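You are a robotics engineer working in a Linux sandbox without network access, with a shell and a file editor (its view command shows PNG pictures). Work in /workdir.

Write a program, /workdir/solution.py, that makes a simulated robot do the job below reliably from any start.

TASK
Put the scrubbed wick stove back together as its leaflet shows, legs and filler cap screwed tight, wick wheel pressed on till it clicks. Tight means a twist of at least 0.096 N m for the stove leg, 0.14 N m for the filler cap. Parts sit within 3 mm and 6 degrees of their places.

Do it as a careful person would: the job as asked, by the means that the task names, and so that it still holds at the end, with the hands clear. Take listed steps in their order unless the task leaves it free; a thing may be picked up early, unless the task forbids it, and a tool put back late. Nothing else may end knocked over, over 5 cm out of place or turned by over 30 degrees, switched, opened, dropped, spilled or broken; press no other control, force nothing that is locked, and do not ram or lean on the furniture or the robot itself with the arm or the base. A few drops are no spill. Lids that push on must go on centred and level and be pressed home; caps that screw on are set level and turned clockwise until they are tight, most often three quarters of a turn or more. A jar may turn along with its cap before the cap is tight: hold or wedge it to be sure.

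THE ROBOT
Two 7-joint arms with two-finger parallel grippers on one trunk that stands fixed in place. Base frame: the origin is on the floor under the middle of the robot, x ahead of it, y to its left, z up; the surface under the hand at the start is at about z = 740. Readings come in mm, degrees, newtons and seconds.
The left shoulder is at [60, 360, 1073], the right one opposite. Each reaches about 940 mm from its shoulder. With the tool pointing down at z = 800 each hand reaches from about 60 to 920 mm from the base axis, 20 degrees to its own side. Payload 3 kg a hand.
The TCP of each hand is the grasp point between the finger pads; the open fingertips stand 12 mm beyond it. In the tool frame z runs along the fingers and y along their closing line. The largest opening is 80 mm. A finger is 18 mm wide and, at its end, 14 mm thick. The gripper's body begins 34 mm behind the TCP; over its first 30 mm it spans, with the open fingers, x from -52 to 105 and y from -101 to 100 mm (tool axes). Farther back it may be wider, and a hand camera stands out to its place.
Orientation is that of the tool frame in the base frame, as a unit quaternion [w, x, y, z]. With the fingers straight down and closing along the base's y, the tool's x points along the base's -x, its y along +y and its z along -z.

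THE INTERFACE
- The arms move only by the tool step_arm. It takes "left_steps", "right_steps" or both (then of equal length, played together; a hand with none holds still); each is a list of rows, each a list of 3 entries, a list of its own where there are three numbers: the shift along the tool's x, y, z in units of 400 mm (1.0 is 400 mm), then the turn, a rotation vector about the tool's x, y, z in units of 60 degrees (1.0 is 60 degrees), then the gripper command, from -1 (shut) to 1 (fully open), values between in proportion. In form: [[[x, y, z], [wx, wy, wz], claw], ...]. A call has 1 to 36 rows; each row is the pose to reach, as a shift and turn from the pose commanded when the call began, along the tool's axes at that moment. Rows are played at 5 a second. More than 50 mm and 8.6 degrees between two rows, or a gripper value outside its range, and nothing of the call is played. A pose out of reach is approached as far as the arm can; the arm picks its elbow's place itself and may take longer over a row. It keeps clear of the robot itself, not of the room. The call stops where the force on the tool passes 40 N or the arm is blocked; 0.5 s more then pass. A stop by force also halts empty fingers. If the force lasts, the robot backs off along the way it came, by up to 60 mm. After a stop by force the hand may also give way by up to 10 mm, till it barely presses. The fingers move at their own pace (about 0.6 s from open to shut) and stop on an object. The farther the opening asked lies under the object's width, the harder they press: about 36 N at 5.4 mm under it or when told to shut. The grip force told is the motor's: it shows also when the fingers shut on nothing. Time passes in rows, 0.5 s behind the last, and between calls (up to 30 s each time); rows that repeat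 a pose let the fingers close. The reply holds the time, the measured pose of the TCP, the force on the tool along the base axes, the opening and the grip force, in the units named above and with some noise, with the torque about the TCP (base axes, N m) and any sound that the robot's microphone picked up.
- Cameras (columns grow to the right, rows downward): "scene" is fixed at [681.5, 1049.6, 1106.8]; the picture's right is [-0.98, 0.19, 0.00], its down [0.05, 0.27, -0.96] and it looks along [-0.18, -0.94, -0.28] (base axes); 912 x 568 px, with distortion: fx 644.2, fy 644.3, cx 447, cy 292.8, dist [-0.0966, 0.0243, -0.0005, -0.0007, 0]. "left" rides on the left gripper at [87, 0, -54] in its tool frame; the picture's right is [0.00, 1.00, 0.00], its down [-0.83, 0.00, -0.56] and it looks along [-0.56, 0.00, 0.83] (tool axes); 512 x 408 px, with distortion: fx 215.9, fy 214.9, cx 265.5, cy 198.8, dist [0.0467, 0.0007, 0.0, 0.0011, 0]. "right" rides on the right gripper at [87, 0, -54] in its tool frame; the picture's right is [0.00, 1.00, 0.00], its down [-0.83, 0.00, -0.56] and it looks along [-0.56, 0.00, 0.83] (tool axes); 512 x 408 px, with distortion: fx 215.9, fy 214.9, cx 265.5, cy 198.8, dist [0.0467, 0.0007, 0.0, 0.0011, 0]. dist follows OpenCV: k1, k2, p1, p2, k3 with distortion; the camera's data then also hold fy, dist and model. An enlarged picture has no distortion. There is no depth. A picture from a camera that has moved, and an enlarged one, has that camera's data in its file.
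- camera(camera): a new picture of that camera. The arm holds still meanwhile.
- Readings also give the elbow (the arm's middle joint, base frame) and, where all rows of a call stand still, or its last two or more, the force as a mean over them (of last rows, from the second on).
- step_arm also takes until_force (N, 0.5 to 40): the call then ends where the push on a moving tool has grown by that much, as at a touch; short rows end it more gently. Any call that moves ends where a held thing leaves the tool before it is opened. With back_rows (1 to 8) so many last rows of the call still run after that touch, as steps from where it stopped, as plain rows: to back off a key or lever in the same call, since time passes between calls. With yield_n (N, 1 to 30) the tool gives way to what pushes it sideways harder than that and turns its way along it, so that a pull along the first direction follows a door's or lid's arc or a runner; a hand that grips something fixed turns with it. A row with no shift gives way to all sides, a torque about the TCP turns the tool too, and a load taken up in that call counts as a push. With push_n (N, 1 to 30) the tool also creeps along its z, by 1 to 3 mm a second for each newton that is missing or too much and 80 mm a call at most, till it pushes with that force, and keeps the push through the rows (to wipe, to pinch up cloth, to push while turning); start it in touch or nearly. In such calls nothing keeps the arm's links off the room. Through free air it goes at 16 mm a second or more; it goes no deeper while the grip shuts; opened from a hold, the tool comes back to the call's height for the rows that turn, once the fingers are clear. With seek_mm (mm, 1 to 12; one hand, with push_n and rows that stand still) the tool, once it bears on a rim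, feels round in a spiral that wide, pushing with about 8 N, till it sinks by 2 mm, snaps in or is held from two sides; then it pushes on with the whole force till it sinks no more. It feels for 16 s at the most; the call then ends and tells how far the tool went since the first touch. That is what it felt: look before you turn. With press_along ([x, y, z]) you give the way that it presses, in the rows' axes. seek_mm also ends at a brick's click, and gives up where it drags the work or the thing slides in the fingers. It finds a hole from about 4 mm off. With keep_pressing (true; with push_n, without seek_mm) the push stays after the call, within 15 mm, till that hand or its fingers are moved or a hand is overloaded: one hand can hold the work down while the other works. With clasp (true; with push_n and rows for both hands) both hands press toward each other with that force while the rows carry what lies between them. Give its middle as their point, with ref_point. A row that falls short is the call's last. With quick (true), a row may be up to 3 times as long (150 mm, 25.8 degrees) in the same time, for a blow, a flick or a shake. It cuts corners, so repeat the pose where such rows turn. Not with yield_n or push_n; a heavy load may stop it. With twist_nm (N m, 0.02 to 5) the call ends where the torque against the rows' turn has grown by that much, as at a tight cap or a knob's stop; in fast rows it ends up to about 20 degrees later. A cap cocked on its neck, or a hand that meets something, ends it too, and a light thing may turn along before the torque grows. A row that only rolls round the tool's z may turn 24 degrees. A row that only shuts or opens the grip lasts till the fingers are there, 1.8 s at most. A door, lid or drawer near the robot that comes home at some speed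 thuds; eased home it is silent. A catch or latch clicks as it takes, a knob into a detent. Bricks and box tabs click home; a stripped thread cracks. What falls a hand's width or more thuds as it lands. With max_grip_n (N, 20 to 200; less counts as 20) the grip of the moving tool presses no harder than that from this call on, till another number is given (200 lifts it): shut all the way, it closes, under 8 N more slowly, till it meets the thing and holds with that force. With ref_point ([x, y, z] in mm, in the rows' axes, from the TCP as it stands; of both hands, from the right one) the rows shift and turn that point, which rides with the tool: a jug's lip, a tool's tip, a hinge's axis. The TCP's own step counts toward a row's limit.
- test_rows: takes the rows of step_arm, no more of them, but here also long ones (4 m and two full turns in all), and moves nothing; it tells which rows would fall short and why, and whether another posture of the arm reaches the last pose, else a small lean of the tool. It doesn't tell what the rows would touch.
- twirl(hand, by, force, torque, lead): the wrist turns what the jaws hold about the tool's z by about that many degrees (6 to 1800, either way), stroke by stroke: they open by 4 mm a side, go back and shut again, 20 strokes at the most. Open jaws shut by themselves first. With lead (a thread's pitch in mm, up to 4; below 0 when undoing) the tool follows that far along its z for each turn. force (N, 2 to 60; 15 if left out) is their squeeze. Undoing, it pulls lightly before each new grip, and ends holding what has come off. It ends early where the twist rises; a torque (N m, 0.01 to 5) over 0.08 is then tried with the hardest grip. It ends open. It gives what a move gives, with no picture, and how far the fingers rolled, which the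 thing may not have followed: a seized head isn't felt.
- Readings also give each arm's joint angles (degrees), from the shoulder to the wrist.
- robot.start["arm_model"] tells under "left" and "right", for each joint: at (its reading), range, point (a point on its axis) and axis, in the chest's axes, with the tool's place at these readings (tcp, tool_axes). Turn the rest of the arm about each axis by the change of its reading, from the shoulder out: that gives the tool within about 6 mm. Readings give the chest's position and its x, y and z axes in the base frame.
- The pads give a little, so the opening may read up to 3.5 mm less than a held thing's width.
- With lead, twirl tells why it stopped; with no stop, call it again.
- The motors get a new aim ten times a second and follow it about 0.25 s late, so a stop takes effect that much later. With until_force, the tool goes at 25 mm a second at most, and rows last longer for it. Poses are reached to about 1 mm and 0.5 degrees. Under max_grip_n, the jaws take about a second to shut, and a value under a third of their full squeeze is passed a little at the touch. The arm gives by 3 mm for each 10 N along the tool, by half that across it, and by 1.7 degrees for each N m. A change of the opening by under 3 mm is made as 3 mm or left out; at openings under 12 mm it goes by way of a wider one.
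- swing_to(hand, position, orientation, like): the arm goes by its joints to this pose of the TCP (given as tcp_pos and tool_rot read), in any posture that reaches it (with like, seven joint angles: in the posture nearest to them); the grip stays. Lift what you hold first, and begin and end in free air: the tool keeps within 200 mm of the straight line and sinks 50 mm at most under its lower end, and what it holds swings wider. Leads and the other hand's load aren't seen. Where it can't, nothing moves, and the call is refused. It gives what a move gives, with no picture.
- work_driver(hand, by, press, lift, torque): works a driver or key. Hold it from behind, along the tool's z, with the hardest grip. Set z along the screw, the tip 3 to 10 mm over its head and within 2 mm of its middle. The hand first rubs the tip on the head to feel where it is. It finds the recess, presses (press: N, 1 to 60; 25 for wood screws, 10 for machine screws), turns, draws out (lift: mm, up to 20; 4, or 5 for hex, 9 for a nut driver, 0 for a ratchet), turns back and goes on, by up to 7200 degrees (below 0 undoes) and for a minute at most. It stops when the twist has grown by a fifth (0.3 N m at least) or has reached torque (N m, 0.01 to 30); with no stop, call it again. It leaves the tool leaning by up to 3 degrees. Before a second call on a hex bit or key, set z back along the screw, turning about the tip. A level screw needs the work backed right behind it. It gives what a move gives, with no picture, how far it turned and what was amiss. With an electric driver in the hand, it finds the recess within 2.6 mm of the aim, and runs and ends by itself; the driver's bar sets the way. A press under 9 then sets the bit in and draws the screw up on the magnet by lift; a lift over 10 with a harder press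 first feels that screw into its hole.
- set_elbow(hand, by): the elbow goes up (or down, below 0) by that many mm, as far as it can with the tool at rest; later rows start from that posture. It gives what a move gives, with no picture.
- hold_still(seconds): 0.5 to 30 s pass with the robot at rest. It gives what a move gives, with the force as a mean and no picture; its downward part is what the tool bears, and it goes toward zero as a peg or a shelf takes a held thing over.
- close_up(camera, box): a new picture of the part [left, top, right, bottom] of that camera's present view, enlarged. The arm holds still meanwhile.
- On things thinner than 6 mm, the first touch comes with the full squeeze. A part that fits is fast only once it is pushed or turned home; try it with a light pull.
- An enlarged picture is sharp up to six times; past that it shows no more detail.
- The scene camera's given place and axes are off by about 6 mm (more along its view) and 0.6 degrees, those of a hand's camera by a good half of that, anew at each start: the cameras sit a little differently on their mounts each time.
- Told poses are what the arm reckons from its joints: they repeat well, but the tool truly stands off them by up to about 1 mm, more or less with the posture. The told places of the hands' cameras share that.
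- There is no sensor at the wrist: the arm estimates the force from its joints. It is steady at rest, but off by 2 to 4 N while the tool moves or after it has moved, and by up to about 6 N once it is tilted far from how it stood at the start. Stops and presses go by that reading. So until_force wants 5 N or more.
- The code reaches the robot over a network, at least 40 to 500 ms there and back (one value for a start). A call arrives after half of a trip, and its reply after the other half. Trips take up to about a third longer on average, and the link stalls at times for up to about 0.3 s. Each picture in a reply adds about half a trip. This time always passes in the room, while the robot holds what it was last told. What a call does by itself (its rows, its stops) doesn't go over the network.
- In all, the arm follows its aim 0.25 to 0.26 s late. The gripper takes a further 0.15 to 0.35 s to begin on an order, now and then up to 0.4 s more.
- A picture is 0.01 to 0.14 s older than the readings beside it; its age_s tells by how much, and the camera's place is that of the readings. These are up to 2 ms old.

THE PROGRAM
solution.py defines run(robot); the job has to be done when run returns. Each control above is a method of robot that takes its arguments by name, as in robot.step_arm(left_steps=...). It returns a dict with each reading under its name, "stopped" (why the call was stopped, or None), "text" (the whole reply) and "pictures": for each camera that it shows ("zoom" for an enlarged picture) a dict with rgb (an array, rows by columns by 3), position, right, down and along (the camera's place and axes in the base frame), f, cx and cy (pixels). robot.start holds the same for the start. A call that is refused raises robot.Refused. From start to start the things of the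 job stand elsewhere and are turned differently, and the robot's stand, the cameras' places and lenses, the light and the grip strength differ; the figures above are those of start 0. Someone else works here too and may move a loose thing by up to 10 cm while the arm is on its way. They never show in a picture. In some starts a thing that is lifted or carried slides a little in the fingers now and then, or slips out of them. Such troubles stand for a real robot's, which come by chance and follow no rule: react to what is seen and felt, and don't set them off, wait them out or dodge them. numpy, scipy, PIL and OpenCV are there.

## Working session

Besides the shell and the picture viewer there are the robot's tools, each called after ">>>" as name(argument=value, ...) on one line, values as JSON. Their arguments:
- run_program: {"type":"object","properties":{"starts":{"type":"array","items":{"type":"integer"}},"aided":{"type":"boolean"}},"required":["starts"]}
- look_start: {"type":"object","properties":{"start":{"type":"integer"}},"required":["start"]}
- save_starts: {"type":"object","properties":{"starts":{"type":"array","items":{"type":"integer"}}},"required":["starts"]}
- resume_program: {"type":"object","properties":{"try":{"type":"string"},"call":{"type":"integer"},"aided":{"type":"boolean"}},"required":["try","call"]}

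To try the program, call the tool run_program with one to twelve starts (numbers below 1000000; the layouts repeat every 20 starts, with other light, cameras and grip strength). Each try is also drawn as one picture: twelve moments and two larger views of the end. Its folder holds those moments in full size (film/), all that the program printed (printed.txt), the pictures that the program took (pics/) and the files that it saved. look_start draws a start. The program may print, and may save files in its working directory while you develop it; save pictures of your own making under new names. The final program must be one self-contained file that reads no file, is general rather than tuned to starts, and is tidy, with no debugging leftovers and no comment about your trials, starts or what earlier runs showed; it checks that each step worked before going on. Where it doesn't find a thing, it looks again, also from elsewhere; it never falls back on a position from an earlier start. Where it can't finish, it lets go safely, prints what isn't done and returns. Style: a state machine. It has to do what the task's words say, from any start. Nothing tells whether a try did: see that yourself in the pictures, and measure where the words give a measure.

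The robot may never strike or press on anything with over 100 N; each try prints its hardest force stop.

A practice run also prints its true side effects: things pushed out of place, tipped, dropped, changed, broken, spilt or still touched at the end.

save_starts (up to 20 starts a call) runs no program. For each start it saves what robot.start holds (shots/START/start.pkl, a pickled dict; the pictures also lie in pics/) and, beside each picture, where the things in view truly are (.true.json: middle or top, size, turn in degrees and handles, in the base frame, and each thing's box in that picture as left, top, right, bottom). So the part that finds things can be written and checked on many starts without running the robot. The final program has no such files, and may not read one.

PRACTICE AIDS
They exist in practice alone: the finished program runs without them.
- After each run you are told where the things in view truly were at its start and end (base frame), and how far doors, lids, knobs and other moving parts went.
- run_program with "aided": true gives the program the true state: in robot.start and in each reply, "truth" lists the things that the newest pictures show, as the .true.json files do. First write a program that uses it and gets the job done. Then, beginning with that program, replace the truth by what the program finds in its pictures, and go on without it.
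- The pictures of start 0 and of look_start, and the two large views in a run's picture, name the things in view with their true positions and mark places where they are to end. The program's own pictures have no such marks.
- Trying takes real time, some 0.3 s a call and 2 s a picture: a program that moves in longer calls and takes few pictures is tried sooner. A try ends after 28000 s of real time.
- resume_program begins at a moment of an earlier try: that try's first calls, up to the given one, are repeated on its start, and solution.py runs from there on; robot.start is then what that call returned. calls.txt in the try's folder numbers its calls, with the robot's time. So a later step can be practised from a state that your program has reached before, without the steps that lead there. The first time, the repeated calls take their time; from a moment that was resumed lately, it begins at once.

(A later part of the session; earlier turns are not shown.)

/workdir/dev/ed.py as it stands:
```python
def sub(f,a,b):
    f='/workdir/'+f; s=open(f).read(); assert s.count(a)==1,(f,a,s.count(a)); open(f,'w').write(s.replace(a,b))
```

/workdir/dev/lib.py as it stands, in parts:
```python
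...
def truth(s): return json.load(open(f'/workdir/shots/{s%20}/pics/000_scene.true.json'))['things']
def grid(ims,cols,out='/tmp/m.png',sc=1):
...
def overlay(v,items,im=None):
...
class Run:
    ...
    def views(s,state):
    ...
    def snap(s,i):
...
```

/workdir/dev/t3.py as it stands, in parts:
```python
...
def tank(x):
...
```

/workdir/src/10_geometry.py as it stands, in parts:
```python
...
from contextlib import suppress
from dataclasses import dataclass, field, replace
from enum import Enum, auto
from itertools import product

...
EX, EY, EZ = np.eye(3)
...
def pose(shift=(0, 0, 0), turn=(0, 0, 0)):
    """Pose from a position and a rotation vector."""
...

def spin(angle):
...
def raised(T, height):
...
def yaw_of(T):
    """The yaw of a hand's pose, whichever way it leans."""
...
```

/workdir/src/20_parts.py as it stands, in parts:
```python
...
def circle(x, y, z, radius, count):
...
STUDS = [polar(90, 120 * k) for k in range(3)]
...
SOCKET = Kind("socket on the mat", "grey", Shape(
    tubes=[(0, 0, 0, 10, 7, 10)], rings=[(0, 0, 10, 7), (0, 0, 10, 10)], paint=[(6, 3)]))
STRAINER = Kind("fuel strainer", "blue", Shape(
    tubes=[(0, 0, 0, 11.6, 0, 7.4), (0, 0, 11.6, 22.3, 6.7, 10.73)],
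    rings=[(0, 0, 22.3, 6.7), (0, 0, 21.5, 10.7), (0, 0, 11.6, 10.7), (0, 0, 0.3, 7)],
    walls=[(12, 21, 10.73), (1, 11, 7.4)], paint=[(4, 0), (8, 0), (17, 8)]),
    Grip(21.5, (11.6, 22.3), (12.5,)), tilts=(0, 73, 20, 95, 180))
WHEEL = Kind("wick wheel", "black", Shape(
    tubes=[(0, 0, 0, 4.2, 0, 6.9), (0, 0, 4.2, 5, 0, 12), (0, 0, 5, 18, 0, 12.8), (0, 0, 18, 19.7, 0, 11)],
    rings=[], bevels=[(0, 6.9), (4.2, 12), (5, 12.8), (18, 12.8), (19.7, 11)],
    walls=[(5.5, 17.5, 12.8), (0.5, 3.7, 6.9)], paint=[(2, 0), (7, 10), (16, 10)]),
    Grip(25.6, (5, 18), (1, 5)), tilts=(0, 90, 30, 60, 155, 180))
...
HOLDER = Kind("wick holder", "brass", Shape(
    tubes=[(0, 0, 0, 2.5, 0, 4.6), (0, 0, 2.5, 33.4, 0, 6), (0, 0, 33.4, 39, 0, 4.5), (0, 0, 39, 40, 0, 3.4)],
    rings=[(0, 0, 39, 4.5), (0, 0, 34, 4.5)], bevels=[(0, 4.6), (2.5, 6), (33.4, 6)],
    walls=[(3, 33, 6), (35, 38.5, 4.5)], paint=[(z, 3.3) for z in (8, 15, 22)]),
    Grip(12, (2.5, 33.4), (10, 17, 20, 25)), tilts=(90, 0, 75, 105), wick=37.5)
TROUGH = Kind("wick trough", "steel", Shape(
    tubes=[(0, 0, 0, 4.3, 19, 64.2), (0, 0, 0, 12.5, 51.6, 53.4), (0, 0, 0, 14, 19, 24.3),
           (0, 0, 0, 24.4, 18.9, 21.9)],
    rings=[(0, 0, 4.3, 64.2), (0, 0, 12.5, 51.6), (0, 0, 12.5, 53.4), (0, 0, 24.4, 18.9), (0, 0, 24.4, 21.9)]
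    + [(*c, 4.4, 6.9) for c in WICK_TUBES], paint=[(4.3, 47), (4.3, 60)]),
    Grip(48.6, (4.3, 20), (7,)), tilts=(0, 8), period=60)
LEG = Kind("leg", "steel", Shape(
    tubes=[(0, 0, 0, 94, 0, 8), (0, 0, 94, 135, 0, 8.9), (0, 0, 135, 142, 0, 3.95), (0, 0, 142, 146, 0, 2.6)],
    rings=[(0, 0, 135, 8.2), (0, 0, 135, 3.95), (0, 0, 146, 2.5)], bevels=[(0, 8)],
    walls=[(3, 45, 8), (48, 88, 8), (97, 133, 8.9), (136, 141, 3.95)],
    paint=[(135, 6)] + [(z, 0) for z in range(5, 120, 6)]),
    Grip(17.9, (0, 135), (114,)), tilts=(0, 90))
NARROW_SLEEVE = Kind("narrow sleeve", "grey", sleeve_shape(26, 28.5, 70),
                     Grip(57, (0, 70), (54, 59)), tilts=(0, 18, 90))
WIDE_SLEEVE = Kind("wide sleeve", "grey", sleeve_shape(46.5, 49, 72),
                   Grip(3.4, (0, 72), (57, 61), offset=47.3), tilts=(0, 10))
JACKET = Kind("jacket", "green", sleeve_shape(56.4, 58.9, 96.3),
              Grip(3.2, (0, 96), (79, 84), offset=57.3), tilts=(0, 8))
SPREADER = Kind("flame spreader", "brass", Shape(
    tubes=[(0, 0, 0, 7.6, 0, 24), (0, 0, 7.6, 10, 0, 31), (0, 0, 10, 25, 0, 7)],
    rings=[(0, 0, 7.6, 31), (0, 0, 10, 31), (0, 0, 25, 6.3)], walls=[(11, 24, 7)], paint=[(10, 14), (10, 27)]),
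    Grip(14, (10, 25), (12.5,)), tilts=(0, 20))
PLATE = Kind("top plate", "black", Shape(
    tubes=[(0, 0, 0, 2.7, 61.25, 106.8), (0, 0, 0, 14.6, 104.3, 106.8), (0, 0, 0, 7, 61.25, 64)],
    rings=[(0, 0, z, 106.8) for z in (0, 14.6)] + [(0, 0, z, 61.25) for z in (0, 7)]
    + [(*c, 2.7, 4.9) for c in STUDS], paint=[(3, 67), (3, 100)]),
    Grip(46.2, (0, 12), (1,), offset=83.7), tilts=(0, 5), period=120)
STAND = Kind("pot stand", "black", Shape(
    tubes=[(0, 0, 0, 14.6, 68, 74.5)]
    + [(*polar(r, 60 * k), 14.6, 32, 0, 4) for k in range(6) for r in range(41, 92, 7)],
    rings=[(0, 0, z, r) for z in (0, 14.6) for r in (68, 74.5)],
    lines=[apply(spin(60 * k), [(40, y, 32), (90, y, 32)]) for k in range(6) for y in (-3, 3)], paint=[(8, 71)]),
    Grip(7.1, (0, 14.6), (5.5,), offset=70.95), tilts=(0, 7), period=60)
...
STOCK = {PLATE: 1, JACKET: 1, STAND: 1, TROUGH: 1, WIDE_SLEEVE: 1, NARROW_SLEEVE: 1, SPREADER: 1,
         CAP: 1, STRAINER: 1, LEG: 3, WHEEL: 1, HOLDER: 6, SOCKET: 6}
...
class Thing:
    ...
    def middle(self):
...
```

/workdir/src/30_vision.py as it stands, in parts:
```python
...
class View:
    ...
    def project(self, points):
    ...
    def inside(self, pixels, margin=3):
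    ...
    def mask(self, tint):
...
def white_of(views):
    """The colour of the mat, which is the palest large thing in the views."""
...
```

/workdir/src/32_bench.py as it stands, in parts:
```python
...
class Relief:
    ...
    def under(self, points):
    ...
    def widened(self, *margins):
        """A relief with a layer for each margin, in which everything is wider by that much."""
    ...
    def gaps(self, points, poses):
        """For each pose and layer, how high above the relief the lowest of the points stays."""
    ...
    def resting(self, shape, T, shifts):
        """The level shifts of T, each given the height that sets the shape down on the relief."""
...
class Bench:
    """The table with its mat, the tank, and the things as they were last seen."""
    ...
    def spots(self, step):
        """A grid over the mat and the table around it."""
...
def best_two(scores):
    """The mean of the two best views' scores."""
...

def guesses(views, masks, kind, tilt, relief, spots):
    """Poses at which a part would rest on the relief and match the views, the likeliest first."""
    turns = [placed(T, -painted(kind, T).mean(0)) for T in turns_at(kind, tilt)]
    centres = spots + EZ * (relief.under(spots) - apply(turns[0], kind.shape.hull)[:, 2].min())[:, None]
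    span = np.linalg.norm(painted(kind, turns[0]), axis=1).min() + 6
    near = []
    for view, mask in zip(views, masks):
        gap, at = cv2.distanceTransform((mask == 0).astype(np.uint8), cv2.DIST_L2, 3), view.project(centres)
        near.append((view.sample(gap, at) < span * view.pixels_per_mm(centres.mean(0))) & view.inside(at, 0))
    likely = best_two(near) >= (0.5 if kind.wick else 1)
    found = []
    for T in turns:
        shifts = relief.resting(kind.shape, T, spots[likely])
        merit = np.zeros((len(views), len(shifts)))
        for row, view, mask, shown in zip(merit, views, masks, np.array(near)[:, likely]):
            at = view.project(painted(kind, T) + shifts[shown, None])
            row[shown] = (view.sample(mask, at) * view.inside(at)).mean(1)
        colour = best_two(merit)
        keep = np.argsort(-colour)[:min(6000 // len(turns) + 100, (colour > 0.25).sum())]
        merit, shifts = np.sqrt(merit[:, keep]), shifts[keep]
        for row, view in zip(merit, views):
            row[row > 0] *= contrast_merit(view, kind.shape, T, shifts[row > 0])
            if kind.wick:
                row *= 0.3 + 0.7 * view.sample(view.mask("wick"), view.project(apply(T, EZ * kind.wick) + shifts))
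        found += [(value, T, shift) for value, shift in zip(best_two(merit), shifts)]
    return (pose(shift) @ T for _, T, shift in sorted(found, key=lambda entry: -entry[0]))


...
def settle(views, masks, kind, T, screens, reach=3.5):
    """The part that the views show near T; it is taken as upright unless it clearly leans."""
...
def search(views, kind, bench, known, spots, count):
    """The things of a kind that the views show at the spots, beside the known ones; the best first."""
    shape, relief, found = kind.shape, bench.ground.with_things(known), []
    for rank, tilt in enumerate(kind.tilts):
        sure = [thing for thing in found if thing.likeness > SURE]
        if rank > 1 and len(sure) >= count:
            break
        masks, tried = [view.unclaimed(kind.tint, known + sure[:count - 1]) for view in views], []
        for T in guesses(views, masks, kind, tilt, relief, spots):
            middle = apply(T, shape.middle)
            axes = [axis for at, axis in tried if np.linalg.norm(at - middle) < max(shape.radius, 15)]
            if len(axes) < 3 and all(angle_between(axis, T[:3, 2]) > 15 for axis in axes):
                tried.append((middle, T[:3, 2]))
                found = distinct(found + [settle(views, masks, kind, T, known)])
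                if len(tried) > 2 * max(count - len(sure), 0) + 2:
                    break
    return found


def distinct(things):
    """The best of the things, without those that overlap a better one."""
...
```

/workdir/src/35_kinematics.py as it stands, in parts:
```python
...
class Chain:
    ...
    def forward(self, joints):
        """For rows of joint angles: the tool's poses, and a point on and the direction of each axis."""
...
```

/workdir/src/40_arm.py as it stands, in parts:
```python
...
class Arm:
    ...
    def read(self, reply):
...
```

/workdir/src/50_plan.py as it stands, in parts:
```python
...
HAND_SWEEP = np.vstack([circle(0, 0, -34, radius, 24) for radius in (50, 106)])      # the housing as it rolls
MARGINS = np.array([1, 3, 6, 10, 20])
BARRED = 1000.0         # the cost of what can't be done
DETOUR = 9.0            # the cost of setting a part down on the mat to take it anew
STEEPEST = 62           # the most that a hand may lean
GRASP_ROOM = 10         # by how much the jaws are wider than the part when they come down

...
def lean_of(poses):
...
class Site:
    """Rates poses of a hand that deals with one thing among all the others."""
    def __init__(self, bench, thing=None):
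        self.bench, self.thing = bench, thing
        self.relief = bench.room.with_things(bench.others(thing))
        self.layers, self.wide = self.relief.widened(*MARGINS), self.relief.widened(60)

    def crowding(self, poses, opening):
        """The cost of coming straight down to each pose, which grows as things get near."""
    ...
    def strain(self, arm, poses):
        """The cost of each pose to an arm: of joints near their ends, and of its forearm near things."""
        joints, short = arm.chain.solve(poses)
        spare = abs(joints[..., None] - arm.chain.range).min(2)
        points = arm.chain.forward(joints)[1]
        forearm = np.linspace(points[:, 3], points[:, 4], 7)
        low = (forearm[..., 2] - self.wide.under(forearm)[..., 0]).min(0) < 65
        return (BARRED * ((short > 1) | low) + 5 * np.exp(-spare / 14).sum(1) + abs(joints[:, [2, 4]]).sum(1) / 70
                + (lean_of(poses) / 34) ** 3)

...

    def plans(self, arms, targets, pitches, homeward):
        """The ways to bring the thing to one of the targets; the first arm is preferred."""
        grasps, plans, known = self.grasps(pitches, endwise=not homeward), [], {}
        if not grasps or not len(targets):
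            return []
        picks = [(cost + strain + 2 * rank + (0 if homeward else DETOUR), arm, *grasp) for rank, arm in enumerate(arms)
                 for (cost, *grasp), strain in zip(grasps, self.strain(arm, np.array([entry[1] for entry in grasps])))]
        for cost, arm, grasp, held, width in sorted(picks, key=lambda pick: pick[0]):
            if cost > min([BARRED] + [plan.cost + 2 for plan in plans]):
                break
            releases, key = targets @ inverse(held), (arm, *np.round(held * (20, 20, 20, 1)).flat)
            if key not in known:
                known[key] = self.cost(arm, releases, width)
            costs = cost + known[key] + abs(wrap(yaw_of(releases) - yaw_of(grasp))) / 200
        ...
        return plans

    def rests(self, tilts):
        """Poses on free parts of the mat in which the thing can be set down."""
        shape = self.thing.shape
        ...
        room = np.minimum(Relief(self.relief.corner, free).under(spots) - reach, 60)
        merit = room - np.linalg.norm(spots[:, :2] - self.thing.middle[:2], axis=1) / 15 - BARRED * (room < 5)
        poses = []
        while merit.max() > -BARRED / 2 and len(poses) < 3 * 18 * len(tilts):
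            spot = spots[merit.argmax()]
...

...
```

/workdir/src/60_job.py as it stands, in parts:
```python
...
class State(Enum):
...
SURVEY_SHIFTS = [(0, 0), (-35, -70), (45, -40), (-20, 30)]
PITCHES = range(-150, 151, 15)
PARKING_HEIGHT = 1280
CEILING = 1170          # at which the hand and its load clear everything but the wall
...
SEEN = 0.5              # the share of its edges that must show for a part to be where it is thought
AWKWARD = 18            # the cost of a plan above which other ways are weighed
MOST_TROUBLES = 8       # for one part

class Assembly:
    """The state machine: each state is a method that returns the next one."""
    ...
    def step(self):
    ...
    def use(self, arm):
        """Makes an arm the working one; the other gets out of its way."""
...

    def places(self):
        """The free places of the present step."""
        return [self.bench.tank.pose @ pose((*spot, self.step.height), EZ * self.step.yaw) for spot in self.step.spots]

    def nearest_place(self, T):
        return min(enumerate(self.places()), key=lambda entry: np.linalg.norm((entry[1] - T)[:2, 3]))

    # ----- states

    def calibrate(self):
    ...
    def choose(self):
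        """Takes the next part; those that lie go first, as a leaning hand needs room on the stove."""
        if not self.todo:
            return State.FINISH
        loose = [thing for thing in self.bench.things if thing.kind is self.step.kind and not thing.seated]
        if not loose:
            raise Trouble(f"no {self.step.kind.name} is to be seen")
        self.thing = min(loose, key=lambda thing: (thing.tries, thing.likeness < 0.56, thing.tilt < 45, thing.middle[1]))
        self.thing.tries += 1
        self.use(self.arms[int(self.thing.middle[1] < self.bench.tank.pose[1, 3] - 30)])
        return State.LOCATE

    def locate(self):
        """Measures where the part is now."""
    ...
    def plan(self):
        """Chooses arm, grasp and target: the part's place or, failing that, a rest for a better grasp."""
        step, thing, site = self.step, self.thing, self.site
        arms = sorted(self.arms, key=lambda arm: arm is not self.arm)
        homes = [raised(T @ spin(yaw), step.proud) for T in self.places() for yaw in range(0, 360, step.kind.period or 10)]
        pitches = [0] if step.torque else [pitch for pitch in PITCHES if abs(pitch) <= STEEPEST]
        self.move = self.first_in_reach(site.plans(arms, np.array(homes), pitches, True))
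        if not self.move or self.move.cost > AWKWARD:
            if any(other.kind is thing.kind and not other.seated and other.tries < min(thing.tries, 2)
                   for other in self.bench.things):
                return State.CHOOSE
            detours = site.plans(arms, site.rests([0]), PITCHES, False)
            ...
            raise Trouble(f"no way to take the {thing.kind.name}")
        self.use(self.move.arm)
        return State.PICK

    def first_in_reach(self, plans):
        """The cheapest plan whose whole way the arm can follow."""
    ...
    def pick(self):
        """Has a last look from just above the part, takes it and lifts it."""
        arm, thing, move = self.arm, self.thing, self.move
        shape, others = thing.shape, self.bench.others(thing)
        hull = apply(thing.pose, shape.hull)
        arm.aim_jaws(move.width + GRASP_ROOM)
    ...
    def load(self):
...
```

View /tmp/m.png

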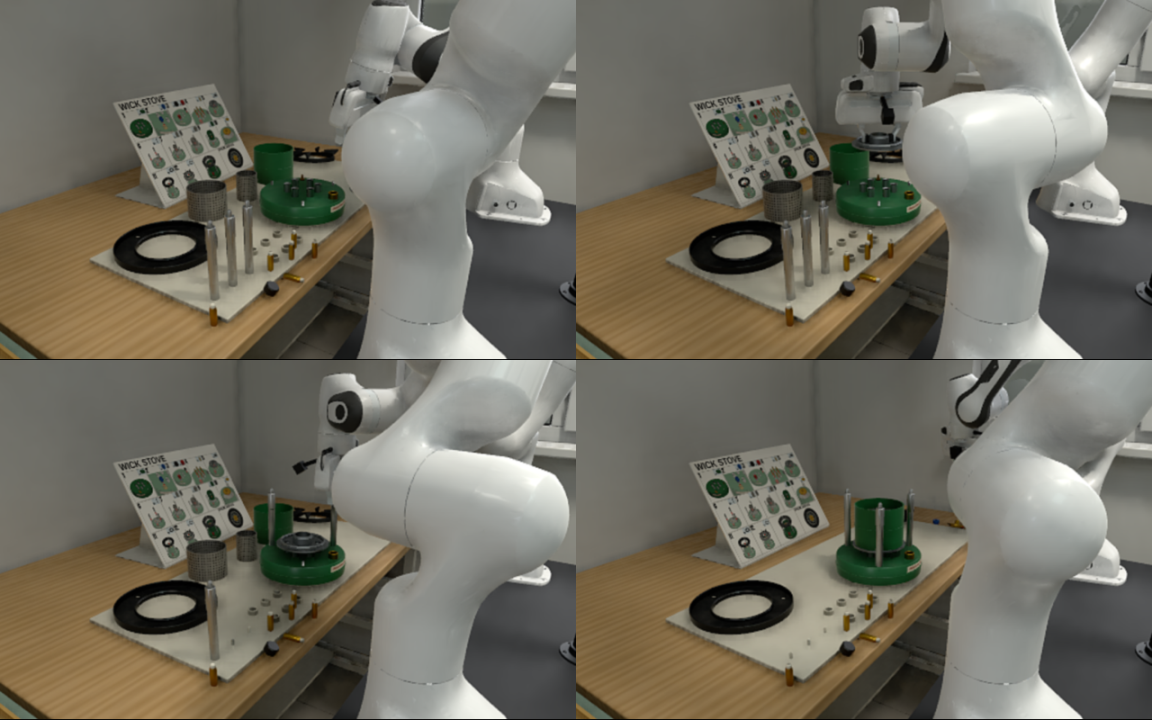

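```bash
cd /workdir && python - <<'E'
import sys; sys.path.insert(0,'dev')
from ed import sub
sub('src/50_plan.py','''        points = arm.chain.forward(joints)[1]
        forearm = np.linspace(points[:, 3], points[:, 4], 7)
        low = (forearm[..., 2] - self.wide.under(forearm)[..., 0]).min(0) < 65
''','''        _, points, axes = arm.chain.forward(joints)
        forearm = np.linspace(points[:, 3], points[:, 4], 7)
        skin = np.concatenate([forearm, forearm + WRIST_OFFSET * axes[:, 5]])[..., None, :] + FOREARM_BALL
        low = (skin[..., 2] - self.layers.under(skin)[..., -1]).min((0, 2)) < MARGINS[-1]
''')
sub('src/50_plan.py','self.layers, self.wide = self.relief.widened(*MARGINS), self.relief.widened(60)','self.layers = self.relief.widened(*MARGINS)')
sub('src/50_plan.py','MARGINS = ','''FOREARM_BALL = np.vstack([[(0, 0, -40)], circle(0, 0, -28, 28, 8), circle(0, 0, 0, 40, 8)])
WRIST_OFFSET = 75       # the forearm's shell stands out this far along the axis of the sixth joint
MARGINS = ''')
sub('src/50_plan.py','''        merit = room - np.linalg.norm(spots[:, :2] - self.thing.middle[:2], axis=1) / 15 - BARRED * (room < 5)
''','''        merit = room - np.linalg.norm(spots[:, :2] - self.thing.middle[:2], axis=1) / 15 - BARRED * (room < 5)
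        merit -= np.maximum(spots[:, 0] - EASY_REACH, 0) / 2
''')
sub('src/50_plan.py','STEEPEST = ','EASY_REACH = 660        # parts are set down no farther ahead, where there is room\nSTEEPEST = ')
sub('src/50_plan.py','''    def plans(self, arms''','''    def within_reach(self, arms):
        """Whether one of the arms can take the thing without much strain."""
        grasps = self.grasps(UPRIGHT_PITCHES, endwise=False)
        costs, poses = np.array([entry[0] for entry in grasps]), np.array([entry[1] for entry in grasps])
        return bool(grasps) and any((costs + self.strain(arm, poses)).min() < AWKWARD for arm in arms)

    def plans(self, arms''')
sub('src/50_plan.py','GRASP_ROOM = ','''PITCHES = range(-150, 151, 15)      # between the fingers and the axis of a part
UPRIGHT_PITCHES = range(-60, 61, 15)
AWKWARD = 18            # the cost of a plan above which other ways are weighed
GRASP_ROOM = ''')
sub('src/60_job.py','PITCHES = range(-150, 151, 15)\n','')
sub('src/60_job.py','AWKWARD = 18            # the cost of a plan above which other ways are weighed\n','')
sub('src/60_job.py','[pitch for pitch in PITCHES if abs(pitch) <= STEEPEST]','UPRIGHT_PITCHES')
sub('src/60_job.py','''    def places(self):
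        """The free places of the present step."""
        return [self.bench.tank.pose @ pose((*spot, self.step.height), EZ * self.step.yaw) for spot in self.step.spots]
''','''    def places(self, step):
        """The places of a step that are still free."""
        return [self.bench.tank.pose @ pose((*spot, step.height), EZ * step.yaw) for spot in step.spots]
''')
sub('src/60_job.py','enumerate(self.places())','enumerate(self.places(self.step))')
sub('src/60_job.py','''    # ----- states
''','''    def cut_off(self, thing):
        """Whether the stove will have grown into the way of both arms by the time that a part is due."""
        earlier = list(takewhile(lambda step: step.kind is not thing.kind, self.todo))
        future = copy(self.bench)
        future.things = [other for other in future.things if other.seated or other.kind not in [s.kind for s in earlier]]
        future.things += [Thing(step.kind, T) for step in earlier for T in self.places(step)]
        return not Site(future, thing).within_reach(self.arms)

    # ----- states
''')
sub('src/60_job.py','''        """Takes the next part; those that lie go first, as a leaning hand needs room on the stove."""
        if not self.todo:
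            return State.FINISH
        loose = [thing for thing in self.bench.things if thing.kind is self.step.kind and not thing.seated]
        if not loose:
''','''        """Takes the next part; those that lie go first, as a leaning hand needs room on the stove.

        Before the tall legs go on, parts that they would cut off are fetched nearer.
        """
        if not self.todo:
            return State.FINISH
        loose = [thing for thing in self.bench.things if thing.kind is self.step.kind and not thing.seated]
        if self.step.kind is LEG and len(self.step.spots) == len(STUDS):
            later = [thing for thing in self.bench.things if thing.kind in [step.kind for step in self.todo[1:]]]
            loose = [thing for thing in later if thing.tries < 2 and self.cut_off(thing)] or loose
        if not loose:
''')
sub('src/60_job.py','''        arms = sorted(self.arms, key=lambda arm: arm is not self.arm)
        homes = [raised(T @ spin(yaw), step.proud) for T in self.places() for yaw in range(0, 360, step.kind.period or 10)]
''','''        arms = sorted(self.arms, key=lambda arm: arm is not self.arm)
        if thing.kind is not step.kind:
            detours = site.plans(arms, site.rests([0]), PITCHES, False) if self.cut_off(thing) else []
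            self.move = self.first_in_reach(detours)
            return State.PICK if self.move else State.CHOOSE
        homes = [raised(T @ spin(yaw), step.proud)
                 for T in self.places(step) for yaw in range(0, 360, step.kind.period or 10)]
''')
sub('src/60_job.py','''        self.use(self.move.arm)
        return State.PICK
''','''        return State.PICK
''')
sub('src/60_job.py','''        arm, thing, move = self.arm, self.thing, self.move
        shape, others = thing.shape, self.bench.others(thing)
''','''        self.use(self.move.arm)
        arm, thing, move = self.arm, self.thing, self.move
        shape, others = thing.shape, self.bench.others(thing)
''')
sub('src/10_geometry.py','from dataclasses','from copy import copy\nfrom dataclasses')
sub('src/10_geometry.py','import product','import product, takewhile')
E
cat > dev/tplan.py <<'E'
exec(open('/workdir/dev/lib.py').read())
import os
class FakeRobot:
    Refused=KeyError
    def __init__(s,n): s.start=pickle.load(open(f'/workdir/shots/{n%20}/start.pkl','rb'))
def bench_of(s):
    if isinstance(s,str):
        R=Run(s); i=[k for k,x in enumerate(R.snaps) if x[1]=='CHOOSE'][0]; return R.snap(i)['b'],int(s.split('start')[1])
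    D=load(s); views=D['surveyleft']+D['surveyright']; b=Bench(D['tankright'],views); fn=f'/tmp/all{s}.pkl'
    if not os.path.exists(fn):
        for kind,n in STOCK.items(): b.things+=search(views,kind,b,b.things,b.spots(np.clip(kind.shape.radius/6,2.5,4.5)),n)[:n]
        pickle.dump([(t.kind.name,t.pose,t.likeness) for t in b.things[1:]],open(fn,'wb'))
    else: b.things+=[Thing([k for k in STOCK if k.name==n][0],T,l) for n,T,l in pickle.load(open(fn,'rb'))]
    return b,s
if __name__=='__main__':
  for s in eval(sys.argv[1]):
    b,n=bench_of(s); tank=b.tank.pose; print('==',s,tank[:2,3].round(),(b.mat-tank[:2,3]).round().tolist())
    A=Assembly(FakeRobot(n)); A.bench=b; A.tank=tank
    for a in A.arms: a.can_follow=lambda g:True
    A.use=lambda arm:setattr(A,'arm',arm); st=State.CHOOSE; loops=0
    while A.todo:
        t0=time.time()
        if st is not State.LOCATE: A.choose(); loops=0
        A.site=Site(b,A.thing); th=A.thing
        try: st=A.plan()
        except Trouble as e: print('  !!',e,th.middle.round(),round(th.tilt)); st=None
        if st is State.CHOOSE: print('  postponed',th.kind.name,th.middle.round(),A.move and round(A.move.cost,1)); continue
        if st:
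            m=A.move
            if m.cost>11 or not m.homeward or len(sys.argv)>2:
                print(f'  {th.kind.name:14s} l{th.likeness:.2f} {th.middle.round()} tilt {th.tilt:3.0f} {m.arm.side[0]} cost {m.cost:4.1f} yaw {yaw_of(m.grasp):4.0f}>{yaw_of(m.release):4.0f} lean {lean_of(m.grasp):2.0f}>{lean_of(m.release):2.0f} crowd {A.site.crowding([m.grasp],m.width+10)[0]} {A.site.crowding([m.release],m.width)[0]} {"" if m.homeward else "REST "+str(m.target[:2,3].round())} {time.time()-t0:.1f}s')
            loops+=1
            if not m.homeward and loops<4: th.pose=m.target; st=State.LOCATE; continue
            th.pose=raised(m.target,-A.step.proud); i,_=A.nearest_place(th.pose)
        else: i=0; th.pose=A.places(A.step)[0]
        th.seated=True; del A.step.spots[i]; st=State.CHOOSE
        if not A.step.spots: del A.todo[0]
E
(python dev/tplan.py "['017_start5','017_start0',21,23,27]" > /tmp/o1 2>&1 &  python dev/tplan.py "[28,30,32,35,39,'016_start4']" > /tmp/o2 2>&1; wait); cat /tmp/o1 /tmp/o2
```

```text
== 017_start5 [604.  45.] [[-115.0, -440.0], [245.0, 441.0]]
  wick wheel     l0.60 [747. 264. 824.] tilt  90 l cost 29.4 yaw  159>-120 lean 31>60 crowd 6.0 1.0  0.5s
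  wick holder    l0.79 [507. 404. 768.] tilt   0 l cost 14.7 yaw  -30>-130 lean 45>45 crowd 1.5 0.5  1.2s
  narrow sleeve  l0.69 [870.  19. 778.] tilt  16 l cost 37.2 yaw  -35> 160 lean 48>60 crowd 1.5 1.5 REST [629. 355.] 6.9s
  postponed narrow sleeve [629. 355. 784.] None
== 017_start0 [555.  46.] [[-115.0, -440.0], [244.0, 439.0]]
  wick wheel     l0.61 [423. 250. 753.] tilt  75 r cost 11.8 yaw -179> 160 lean 30>45 crowd 0.0 1.0  1.0s
== 21 [ 456. -104.] [[-115.0, -440.0], [243.0, 440.0]]
  !! no way to take the wick holder [403.  89. 756.] 89
== 23 [455. -55.] [[-115.0, -440.0], [242.0, 439.0]]
  postponed wick holder [321. 218. 745.] None
  wick holder    l0.72 [321. 218. 745.] tilt  87 r cost 17.1 yaw    6>  -0 lean  3> 0 crowd 1.0 0.0 REST [ 460. -385.] 0.8s
  wick holder    l0.72 [ 480. -385.  756.] tilt  90 r cost 15.9 yaw   -0>  70 lean 30>60 crowd 0.5 1.0  0.3s
== 27 [505. -55.] [[-115.0, -438.0], [243.0, 440.0]]
  wick wheel     l0.74 [378. 261. 752.] tilt  91 r cost 18.2 yaw   19>  30 lean  1> 0 crowd 1.5 0.0 REST [ 555. -382.] 0.7s
  wick wheel     l0.74 [ 550. -373.  763.] tilt  90 r cost 15.2 yaw  120> 160 lean 30>60 crowd 0.5 2.0  0.2s
  wick holder    l0.90 [365. 149. 745.] tilt  90 r cost 17.9 yaw -180>-180 lean 45>45 crowd 2.5 0.5  0.5s
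  wick holder    l0.74 [473. 340. 770.] tilt   0 l cost 23.9 yaw    0>-130 lean 60>60 crowd 6.5 1.0  1.2s
== 28 [505. -54.] [[-115.0, -439.0], [244.0, 439.0]]
  wick wheel     l0.78 [478. 398. 749.] tilt   0 l cost 15.9 yaw -110>-110 lean 30>30 crowd 6.5 0.5  0.5s
  postponed wick holder [439. 404. 749.] None
  wick holder    l0.80 [405. 262. 769.] tilt   0 r cost 11.2 yaw   30> 180 lean 30>30 crowd 2.0 0.0  1.5s
  wick holder    l0.72 [439. 404. 749.] tilt  76 l cost 18.4 yaw  -85>-120 lean 29>15 crowd 2.5 0.0 REST [640. 284.] 0.9s
  wick holder    l0.72 [630. 267. 756.] tilt  90 r cost 20.8 yaw -120>  70 lean 30>60 crowd 0.0 1.0  1.1s
== 30 [555.  45.] [[-115.0, -440.0], [243.0, 441.0]]
  wick wheel     l0.85 [540. 373. 760.] tilt   0 l cost 14.4 yaw -170>-170 lean 30>30 crowd 6.5 0.5  0.4s
  wick holder    l0.73 [546. 507. 747.] tilt  90 l cost 11.7 yaw   99>-170 lean 45>45 crowd 0.5 0.0  1.0s
== 32 [505.  -4.] [[-115.0, -440.0], [244.0, 438.0]]
  fuel strainer  l0.89 [ 385. -464.  750.] tilt  69 r cost 18.7 yaw -101>  70 lean  9>60 crowd 0.0 0.5  0.6s
== 35 [454. -55.] [[-114.0, -438.0], [244.0, 440.0]]
  wick wheel     l0.82 [354. 416. 752.] tilt  90 l cost 16.2 yaw  -96>-130 lean 30>60 crowd 1.5 1.0  0.4s
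  wick holder    l0.81 [426. 345. 769.] tilt   0 l cost 17.9 yaw  -10>-130 lean 60>60 crowd 0.5 1.0  0.8s
  wick holder    l0.67 [365. 360. 771.] tilt   0 r cost 19.0 yaw    0>-110 lean 45>45 crowd 2.0 0.5  2.2s
== 39 [455. -55.] [[-115.0, -439.0], [243.0, 439.0]]
  wick wheel     l0.75 [318. 162. 752.] tilt  89 l cost 16.8 yaw -151>-170 lean 44>45 crowd 2.5 2.0  0.6s
  wick holder    l0.83 [317. 381. 747.] tilt  90 r cost 13.8 yaw -178>-180 lean 45>45 crowd 0.5 0.0  1.0s
  wick holder    l0.78 [359. 231. 769.] tilt   0 r cost 12.7 yaw   80>-180 lean 30>30 crowd 3.5 0.0  1.2s
  wick holder    l0.76 [359. 259. 770.] tilt   0 r cost 11.0 yaw -160>  70 lean 15>15 crowd 4.5 0.0  1.2s
== 016_start4 [605. -55.] [[-116.0, -440.0], [243.0, 440.0]]
  wick holder    l0.70 [509. 240. 771.] tilt   3 r cost 11.7 yaw   17>  90 lean 32>30 crowd 1.5 0.0  1.0s
```

```bash
cd /workdir && cat > /tmp/p6.py <<'E'
__name__='x'
exec(open('/workdir/dev/tplan.py').read())
R=Run('017_start5'); V=R.views(1); b,_=bench_of('017_start5')
for t in b.things:
    if t.kind in(WHEEL,HOLDER): print(t.kind.name,t.middle.round(),round(t.tilt),round(t.likeness,2))
print([ (t['name'],t.get('middle') or t.get('top')) for f in glob.glob('/workdir/shots/5/pics/*.true.json') for t in json.load(open(f))['things'] if 'wheel' in t['name']])
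def crop(v,p,b,h=45):
    u=v.project(np.array(p,float))
    if not v.inside(u,10): return None
    im=overlay(v,[(t.shape,t.pose) for t in b.things if np.linalg.norm(t.middle-p)<60 and t.kind in(WHEEL,HOLDER)])
    return cv2.resize(cv2.getRectSubPix(v.rgb,(2*h,2*h),tuple(map(float,u))),None,fx=3,fy=3,interpolation=cv2.INTER_CUBIC)
b2,_=bench_of(21); D=load(21)
ims=[c for v in V for c in [crop(v,[747,264,824],b)] if c is not None][:4]+[c for v in D['surveyleft']+D['surveyright'] for c in [crop(v,[403,89,756],b2,80)] if c is not None][:2]
grid(ims,3,sc=.8)
for t in b2.things:
    if np.linalg.norm(t.middle-(403,89,756))<130: print(t.kind.name,t.middle.round(),round(t.tilt),t.pose[:3,2].round(2))
E
python /tmp/p6.py
```

```text
wick wheel [747. 264. 824.] 90 0.6
wick holder [679. 273. 769.] 0 0.83
wick holder [603. 477. 769.] 0 0.82
wick holder [688. 213. 769.] 0 0.8
wick holder [507. 404. 768.] 0 0.79
wick holder [630. 192. 769.] 0 0.77
wick holder [651. 243. 769.] 0 0.76
[]
wick wheel [444. 181. 759.] 0 [ 0. -0.  1.]
wick holder [361. 162. 770.] 0 [ 0. -0.  1.]
wick holder [328. 169. 759.] 0 [ 0. -0.  1.]
wick holder [411.  94. 770.] 0 [0. 0. 1.]
wick holder [403.  89. 756.] 89 [-0.93 -0.36  0.01]
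socket on the mat [380. 138. 754.] 0 [ 0. -0.  1.]
socket on the mat [433. 137. 755.] 0 [0. 0. 1.]
socket on the mat [380.  46. 755.] 0 [0. 0. 1.]
socket on the mat [433.  45. 755.] 0 [0. 0. 1.]
socket on the mat [381.  94. 763.] 2 [ 0.   -0.04  1.  ]
socket on the mat [434.  93. 755.] 0 [ 0. -0.  1.]
```

View /tmp/m.png

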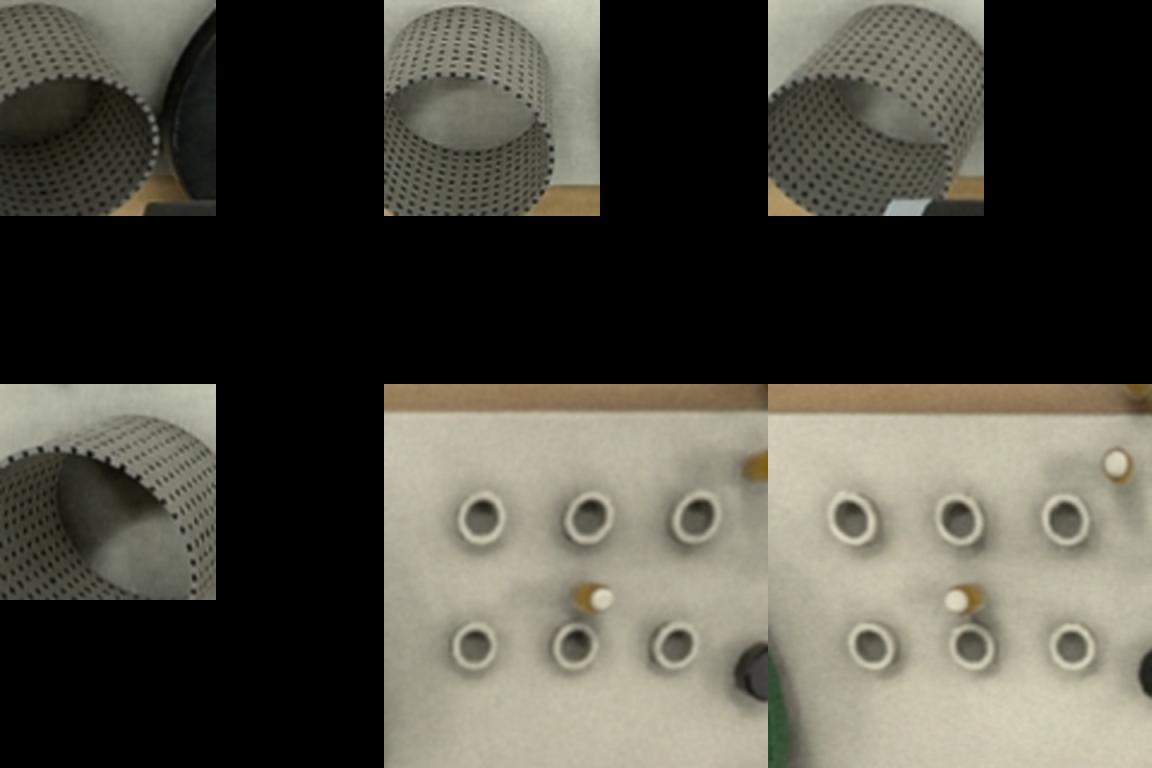

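```bash
cd /workdir && cat dev/tsearch.py; python - <<'E'
import json,glob
for s in (5,):
    for f in glob.glob(f'/workdir/shots/{s}/pics/*.true.json'):
        print(f,[(t['name'][-14:],t.get('middle') or t.get('top')) for t in json.load(open(f))['things']])
E
grep -i wheel runs/017_start5/printed.txt | head; grep -o "k wheel[^;]*" runs/017_start5/log.txt
```

```text
exec(open('/workdir/dev/lib.py').read())
NAMES={'brass wick holder':HOLDER,'wick trough':TROUGH,'narrow flame sleeve':NARROW_SLEEVE,'wide flame sleeve':WIDE_SLEEVE,'chimney jacket':JACKET,'flame spreader':SPREADER,'stove top plate':PLATE,'pot stand':STAND,'fuel strainer':STRAINER,'stove leg':LEG}
for s in eval(sys.argv[1]):
    D=load(s); views=D['surveyleft']+D['surveyright']; tank=D['tankright']
    b=Bench(tank,views); print(s,'mat',(b.mat-tank[:2,3]).round(0).tolist())
    spots=b.spots(2.5); tr=truth(s)
    for kind,n in STOCK.items():
        t0=time.time(); f=search(views,kind,b,b.things,b.spots(np.clip(kind.shape.radius/6,2.5,4.5)),n); b.things+=f[:n]
        errs=[]
        for t in tr:
            if NAMES[t['name']] is kind and f:
                g=min(f[:n],key=lambda g:np.linalg.norm(g.middle-t['centre'])); errs.append((round(float(np.linalg.norm(g.middle-t['centre'])),1),round(g.tilt),t['tilt']))
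        bad=[e for e in errs if e[0]>3.5 or abs(e[1]-e[2])>7]
        if len(sys.argv)>2 or bad or len(f)<n or f[n-1].likeness<.45 or (len(f)>n and f[n].likeness>f[n-1].likeness-.15):
            print(f'  {kind.name:16s} {time.time()-t0:.1f}s',np.array([g.likeness for g in f[:n+1]]),bad if len(sys.argv)<3 else errs)
    grid([overlay(v,[(t.shape,t.pose) for t in b.things[1:]]) for v in views],2,f'/tmp/s{s}.png',1.3)
/workdir/shots/5/pics/000_scene.true.json [('ss wick holder', None), ('ss wick holder', None), ('ss wick holder', None), ('ss wick holder', None), ('ss wick holder', None), ('ss wick holder', None), ('wick trough', None), ('w flame sleeve', None), ('e flame sleeve', None), ('chimney jacket', None), ('flame spreader', None), ('tove top plate', None), ('pot stand', None), ('fuel strainer', None), ('stove leg', None), ('stove leg', None)]
/workdir/shots/5/pics/000_right.true.json [('ss wick holder', None), ('ss wick holder', None), ('ss wick holder', None), ('ss wick holder', None), ('ss wick holder', None), ('ss wick holder', None), ('wick trough', None), ('w flame sleeve', None), ('e flame sleeve', None), ('chimney jacket', None), ('flame spreader', None), ('tove top plate', None), ('pot stand', None), ('fuel strainer', None), ('stove leg', None), ('stove leg', None)]
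/workdir/shots/5/pics/000_left.true.json [('ss wick holder', None), ('ss wick holder', None), ('ss wick holder', None), ('ss wick holder', None), ('ss wick holder', None), ('ss wick holder', None), ('wick trough', None), ('w flame sleeve', None), ('e flame sleeve', None), ('chimney jacket', None), ('flame spreader', None), ('tove top plate', None), ('pot stand', None), ('fuel strainer', None), ('stove leg', None), ('stove leg', None)]
k wheel [747, 264, 824] 90 l0.60
k wheel [470, 174, 751] 88 l0.74
k wheel [464, 175, 750] 159 l0.59
```

```bash
cd /workdir && python - <<'E'
import sys; sys.path.insert(0,'dev')
from ed import sub
sub('src/32_bench.py','''def guesses(views, masks, kind, tilt, relief, spots):''','''def guesses(views, masks, kind, tilt, ground, relief, spots):''')
sub('src/32_bench.py','''        colour = best_two(merit)
''','''        merit *= np.where(shifts[:, 2] > ground.resting(kind.shape, T, shifts)[:, 2] + 5, PERCHED ** 2, 1)
        colour = best_two(merit)
''')
sub('src/32_bench.py','guesses(views, masks, kind, tilt, relief, spots):\n            middle','guesses(views, masks, kind, tilt, bench.ground, relief, spots):\n            middle')
sub('src/32_bench.py','''                found = distinct(found + [settle(views, masks, kind, T, known)])
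''','''                thing = settle(views, masks, kind, T, known)
                if abs(bench.ground.gaps(shape.hull, [thing.pose])[0, 0]) > 6:
                    thing.likeness *= PERCHED
                found = distinct(found + [thing])
''')
sub('src/32_bench.py','SURE = ','PERCHED = 0.75          # the trust in a part that seems not to rest on the mat or the table\nSURE = ')
E
cat > dev/tsearch.py <<'E'
exec(open('/workdir/dev/lib.py').read())
NAMES={'brass wick holder':HOLDER,'wick trough':TROUGH,'narrow flame sleeve':NARROW_SLEEVE,'wide flame sleeve':WIDE_SLEEVE,'chimney jacket':JACKET,'flame spreader':SPREADER,'stove top plate':PLATE,'pot stand':STAND,'fuel strainer':STRAINER,'stove leg':LEG}
def survey_of(s):
    if not isinstance(s,str):
        D=load(s); return D['surveyleft']+D['surveyright'],D['tankright'],s
    R=Run(s); V=R.views(1)[:14]
    for own in (V[:7],V[7:]):
        w=white_of(own)
        for v in own: v.white=w
    return V,R.snap(1)['simple']['tank'],int(s.split('start')[1])
if __name__=='__main__':
  for s in eval(sys.argv[1]):
    views,tank,n=survey_of(s); t00=time.time()
    b=Bench(tank,views); print(s,'mat',(b.mat-tank[:2,3]).round(0).tolist())
    tr=truth(n)
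    for kind,n in STOCK.items():
        t0=time.time(); f=search(views,kind,b,b.things,b.spots(np.clip(kind.shape.radius/6,2.5,4.5)),n); b.things+=f[:n]
        errs=[]
        for t in tr:
            if NAMES[t['name']] is kind and f:
                g=min(f[:n],key=lambda g:np.linalg.norm(g.middle-t['centre'])); errs.append((round(float(np.linalg.norm(g.middle-t['centre'])),1),round(g.tilt),t['tilt']))
        bad=[e for e in errs if e[0]>3.5 or abs(e[1]-e[2])>7]
        if kind is not SOCKET and (bad or len(f)<n or f[n-1].likeness<.58 or (len(f)>n and f[n].likeness>f[n-1].likeness-.15)):
            print(f'  {kind.name:16s} {time.time()-t0:.1f}s',np.array([g.likeness for g in f[:n+1]]),bad,f[:n][-1].middle.round() if f else '')
    print('  wheel',[(t.middle.round(),round(t.tilt),round(t.likeness,2)) for t in b.things if t.kind is WHEEL],'%.0fs'%(time.time()-t00))
    pickle.dump([(t.kind.name,t.pose,t.likeness) for t in b.things[1:]],open(f'/tmp/all{s}.pkl','wb'))
E
(python dev/tsearch.py "['017_start5','017_start0','017_start8',21,23,27]" > /tmp/o1 2>&1 &  python dev/tsearch.py "[28,30,32,35,39,'016_start4']" > /tmp/o2 2>&1; wait); cat /tmp/o1 /tmp/o2
```

```text
017_start5 mat [[-115.0, -440.0], [245.0, 441.0]]
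  narrow sleeve    15.6s [0.69 0.55] [] [870.  19. 778.]
  wick wheel       17.2s [0.53 0.52] [] [ 564. -151.  764.]
  wheel [(array([ 564., -151.,  764.]), 68, 0.53)] 101s
017_start0 mat [[-115.0, -440.0], [244.0, 439.0]]
  wick wheel       20.8s [0.62 0.6 ] [] [423. 250. 752.]
  wheel [(array([423., 250., 752.]), 88, 0.62)] 105s
017_start8 mat [[-116.0, -440.0], [244.0, 438.0]]
  wick holder      12.4s [0.73 0.6  0.58 0.57 0.56 0.5  0.47] [(3.2, 104, 90)] [479. 207. 770.]
  wheel [(array([477., 395., 751.]), 34, 0.72)] 98s
21 mat [[-115.0, -440.0], [243.0, 440.0]]
  wick holder      8.4s [0.82 0.78 0.76 0.72 0.72 0.5  0.49] [] [381. 343. 761.]
  wheel [(array([444., 181., 759.]), 0, 0.87)] 78s
23 mat [[-115.0, -440.0], [242.0, 439.0]]
  wheel [(array([327., 278., 750.]), 12, 0.74)] 78s
27 mat [[-115.0, -438.0], [243.0, 440.0]]
  wheel [(array([378., 261., 752.]), 91, 0.73)] 78s
28 mat [[-115.0, -439.0], [244.0, 439.0]]
  wick holder      9.2s [0.81 0.78 0.77 0.73 0.71 0.61 0.44] [(6.3, 91, 90)] [406. 145. 770.]
  wheel [(array([478., 398., 749.]), 0, 0.78)] 77s
30 mat [[-115.0, -440.0], [243.0, 441.0]]
  wheel [(array([540., 373., 760.]), 0, 0.85)] 80s
32 mat [[-115.0, -440.0], [244.0, 438.0]]
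  wick wheel       15.1s [0.67 0.53] [] [588. 179. 760.]
  wick holder      12.7s [0.66 0.66 0.64 0.6  0.57 0.57 0.25] [] [405. 156. 770.]
  wheel [(array([588., 179., 760.]), 28, 0.67)] 99s
35 mat [[-114.0, -438.0], [244.0, 440.0]]
  narrow sleeve    15.1s [0.53 0.23] [] [617. -74. 785.]
  wheel [(array([354., 416., 752.]), 90, 0.81)] 95s
39 mat [[-115.0, -439.0], [243.0, 439.0]]
  wheel [(array([318., 162., 752.]), 90, 0.79)] 83s
016_start4 mat [[-116.0, -440.0], [243.0, 440.0]]
  wheel [(array([477., 291., 751.]), 12, 0.77)] 89s
```

```bash
cd /workdir && cat > /tmp/p7.py <<'E'
__name__='x'
exec(open('/workdir/dev/tsearch.py').read())
def crops(s,p,tint,n=3,h=32):
    V,_,_=survey_of(s); out=[]
    V=sorted([v for v in V if v.inside(v.project(np.array(p,float)),10)],key=lambda v:np.linalg.norm(v.project(np.array(p,float))-v.centre))
    print(s,p,len(V))
    for v in V[:n]:
        u=tuple(map(float,v.project(np.array(p,float))))
        for im in (v.rgb,np.dstack([(v.mask(tint)*255).astype(np.uint8)]*3)):
            out.append(cv2.resize(cv2.getRectSubPix(im,(2*h,2*h),u),(192,192),interpolation=cv2.INTER_CUBIC))
    return out+[np.zeros((192,192,3),np.uint8)]*(2*n-len(out))
if len(sys.argv)<2:
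  ims=crops('017_start5',(470,174,751),'black')+crops('017_start5',(564,-151,764),'black')+crops('017_start0',(423,250,752),'black')+crops(21,(381,343,761),'brass')
  grid(ims,6)
  print([(t['centre'],t['tilt']) for t in truth(1) if 'holder' in t['name']])
E
python /tmp/p7.py
```

```text
017_start5 (470, 174, 751) 3
017_start5 (564, -151, 764) 5
017_start0 (423, 250, 752) 3
21 (381, 343, 761) 2
[([328.0, 168.0, 760.0], 0), ([361.0, 161.0, 770.0], 0), ([326.0, 273.0, 760.0], 0), ([343.0, 219.0, 770.0], 0), ([411.0, 93.0, 770.0], 0), ([383.0, 344.0, 760.0], 0)]
```

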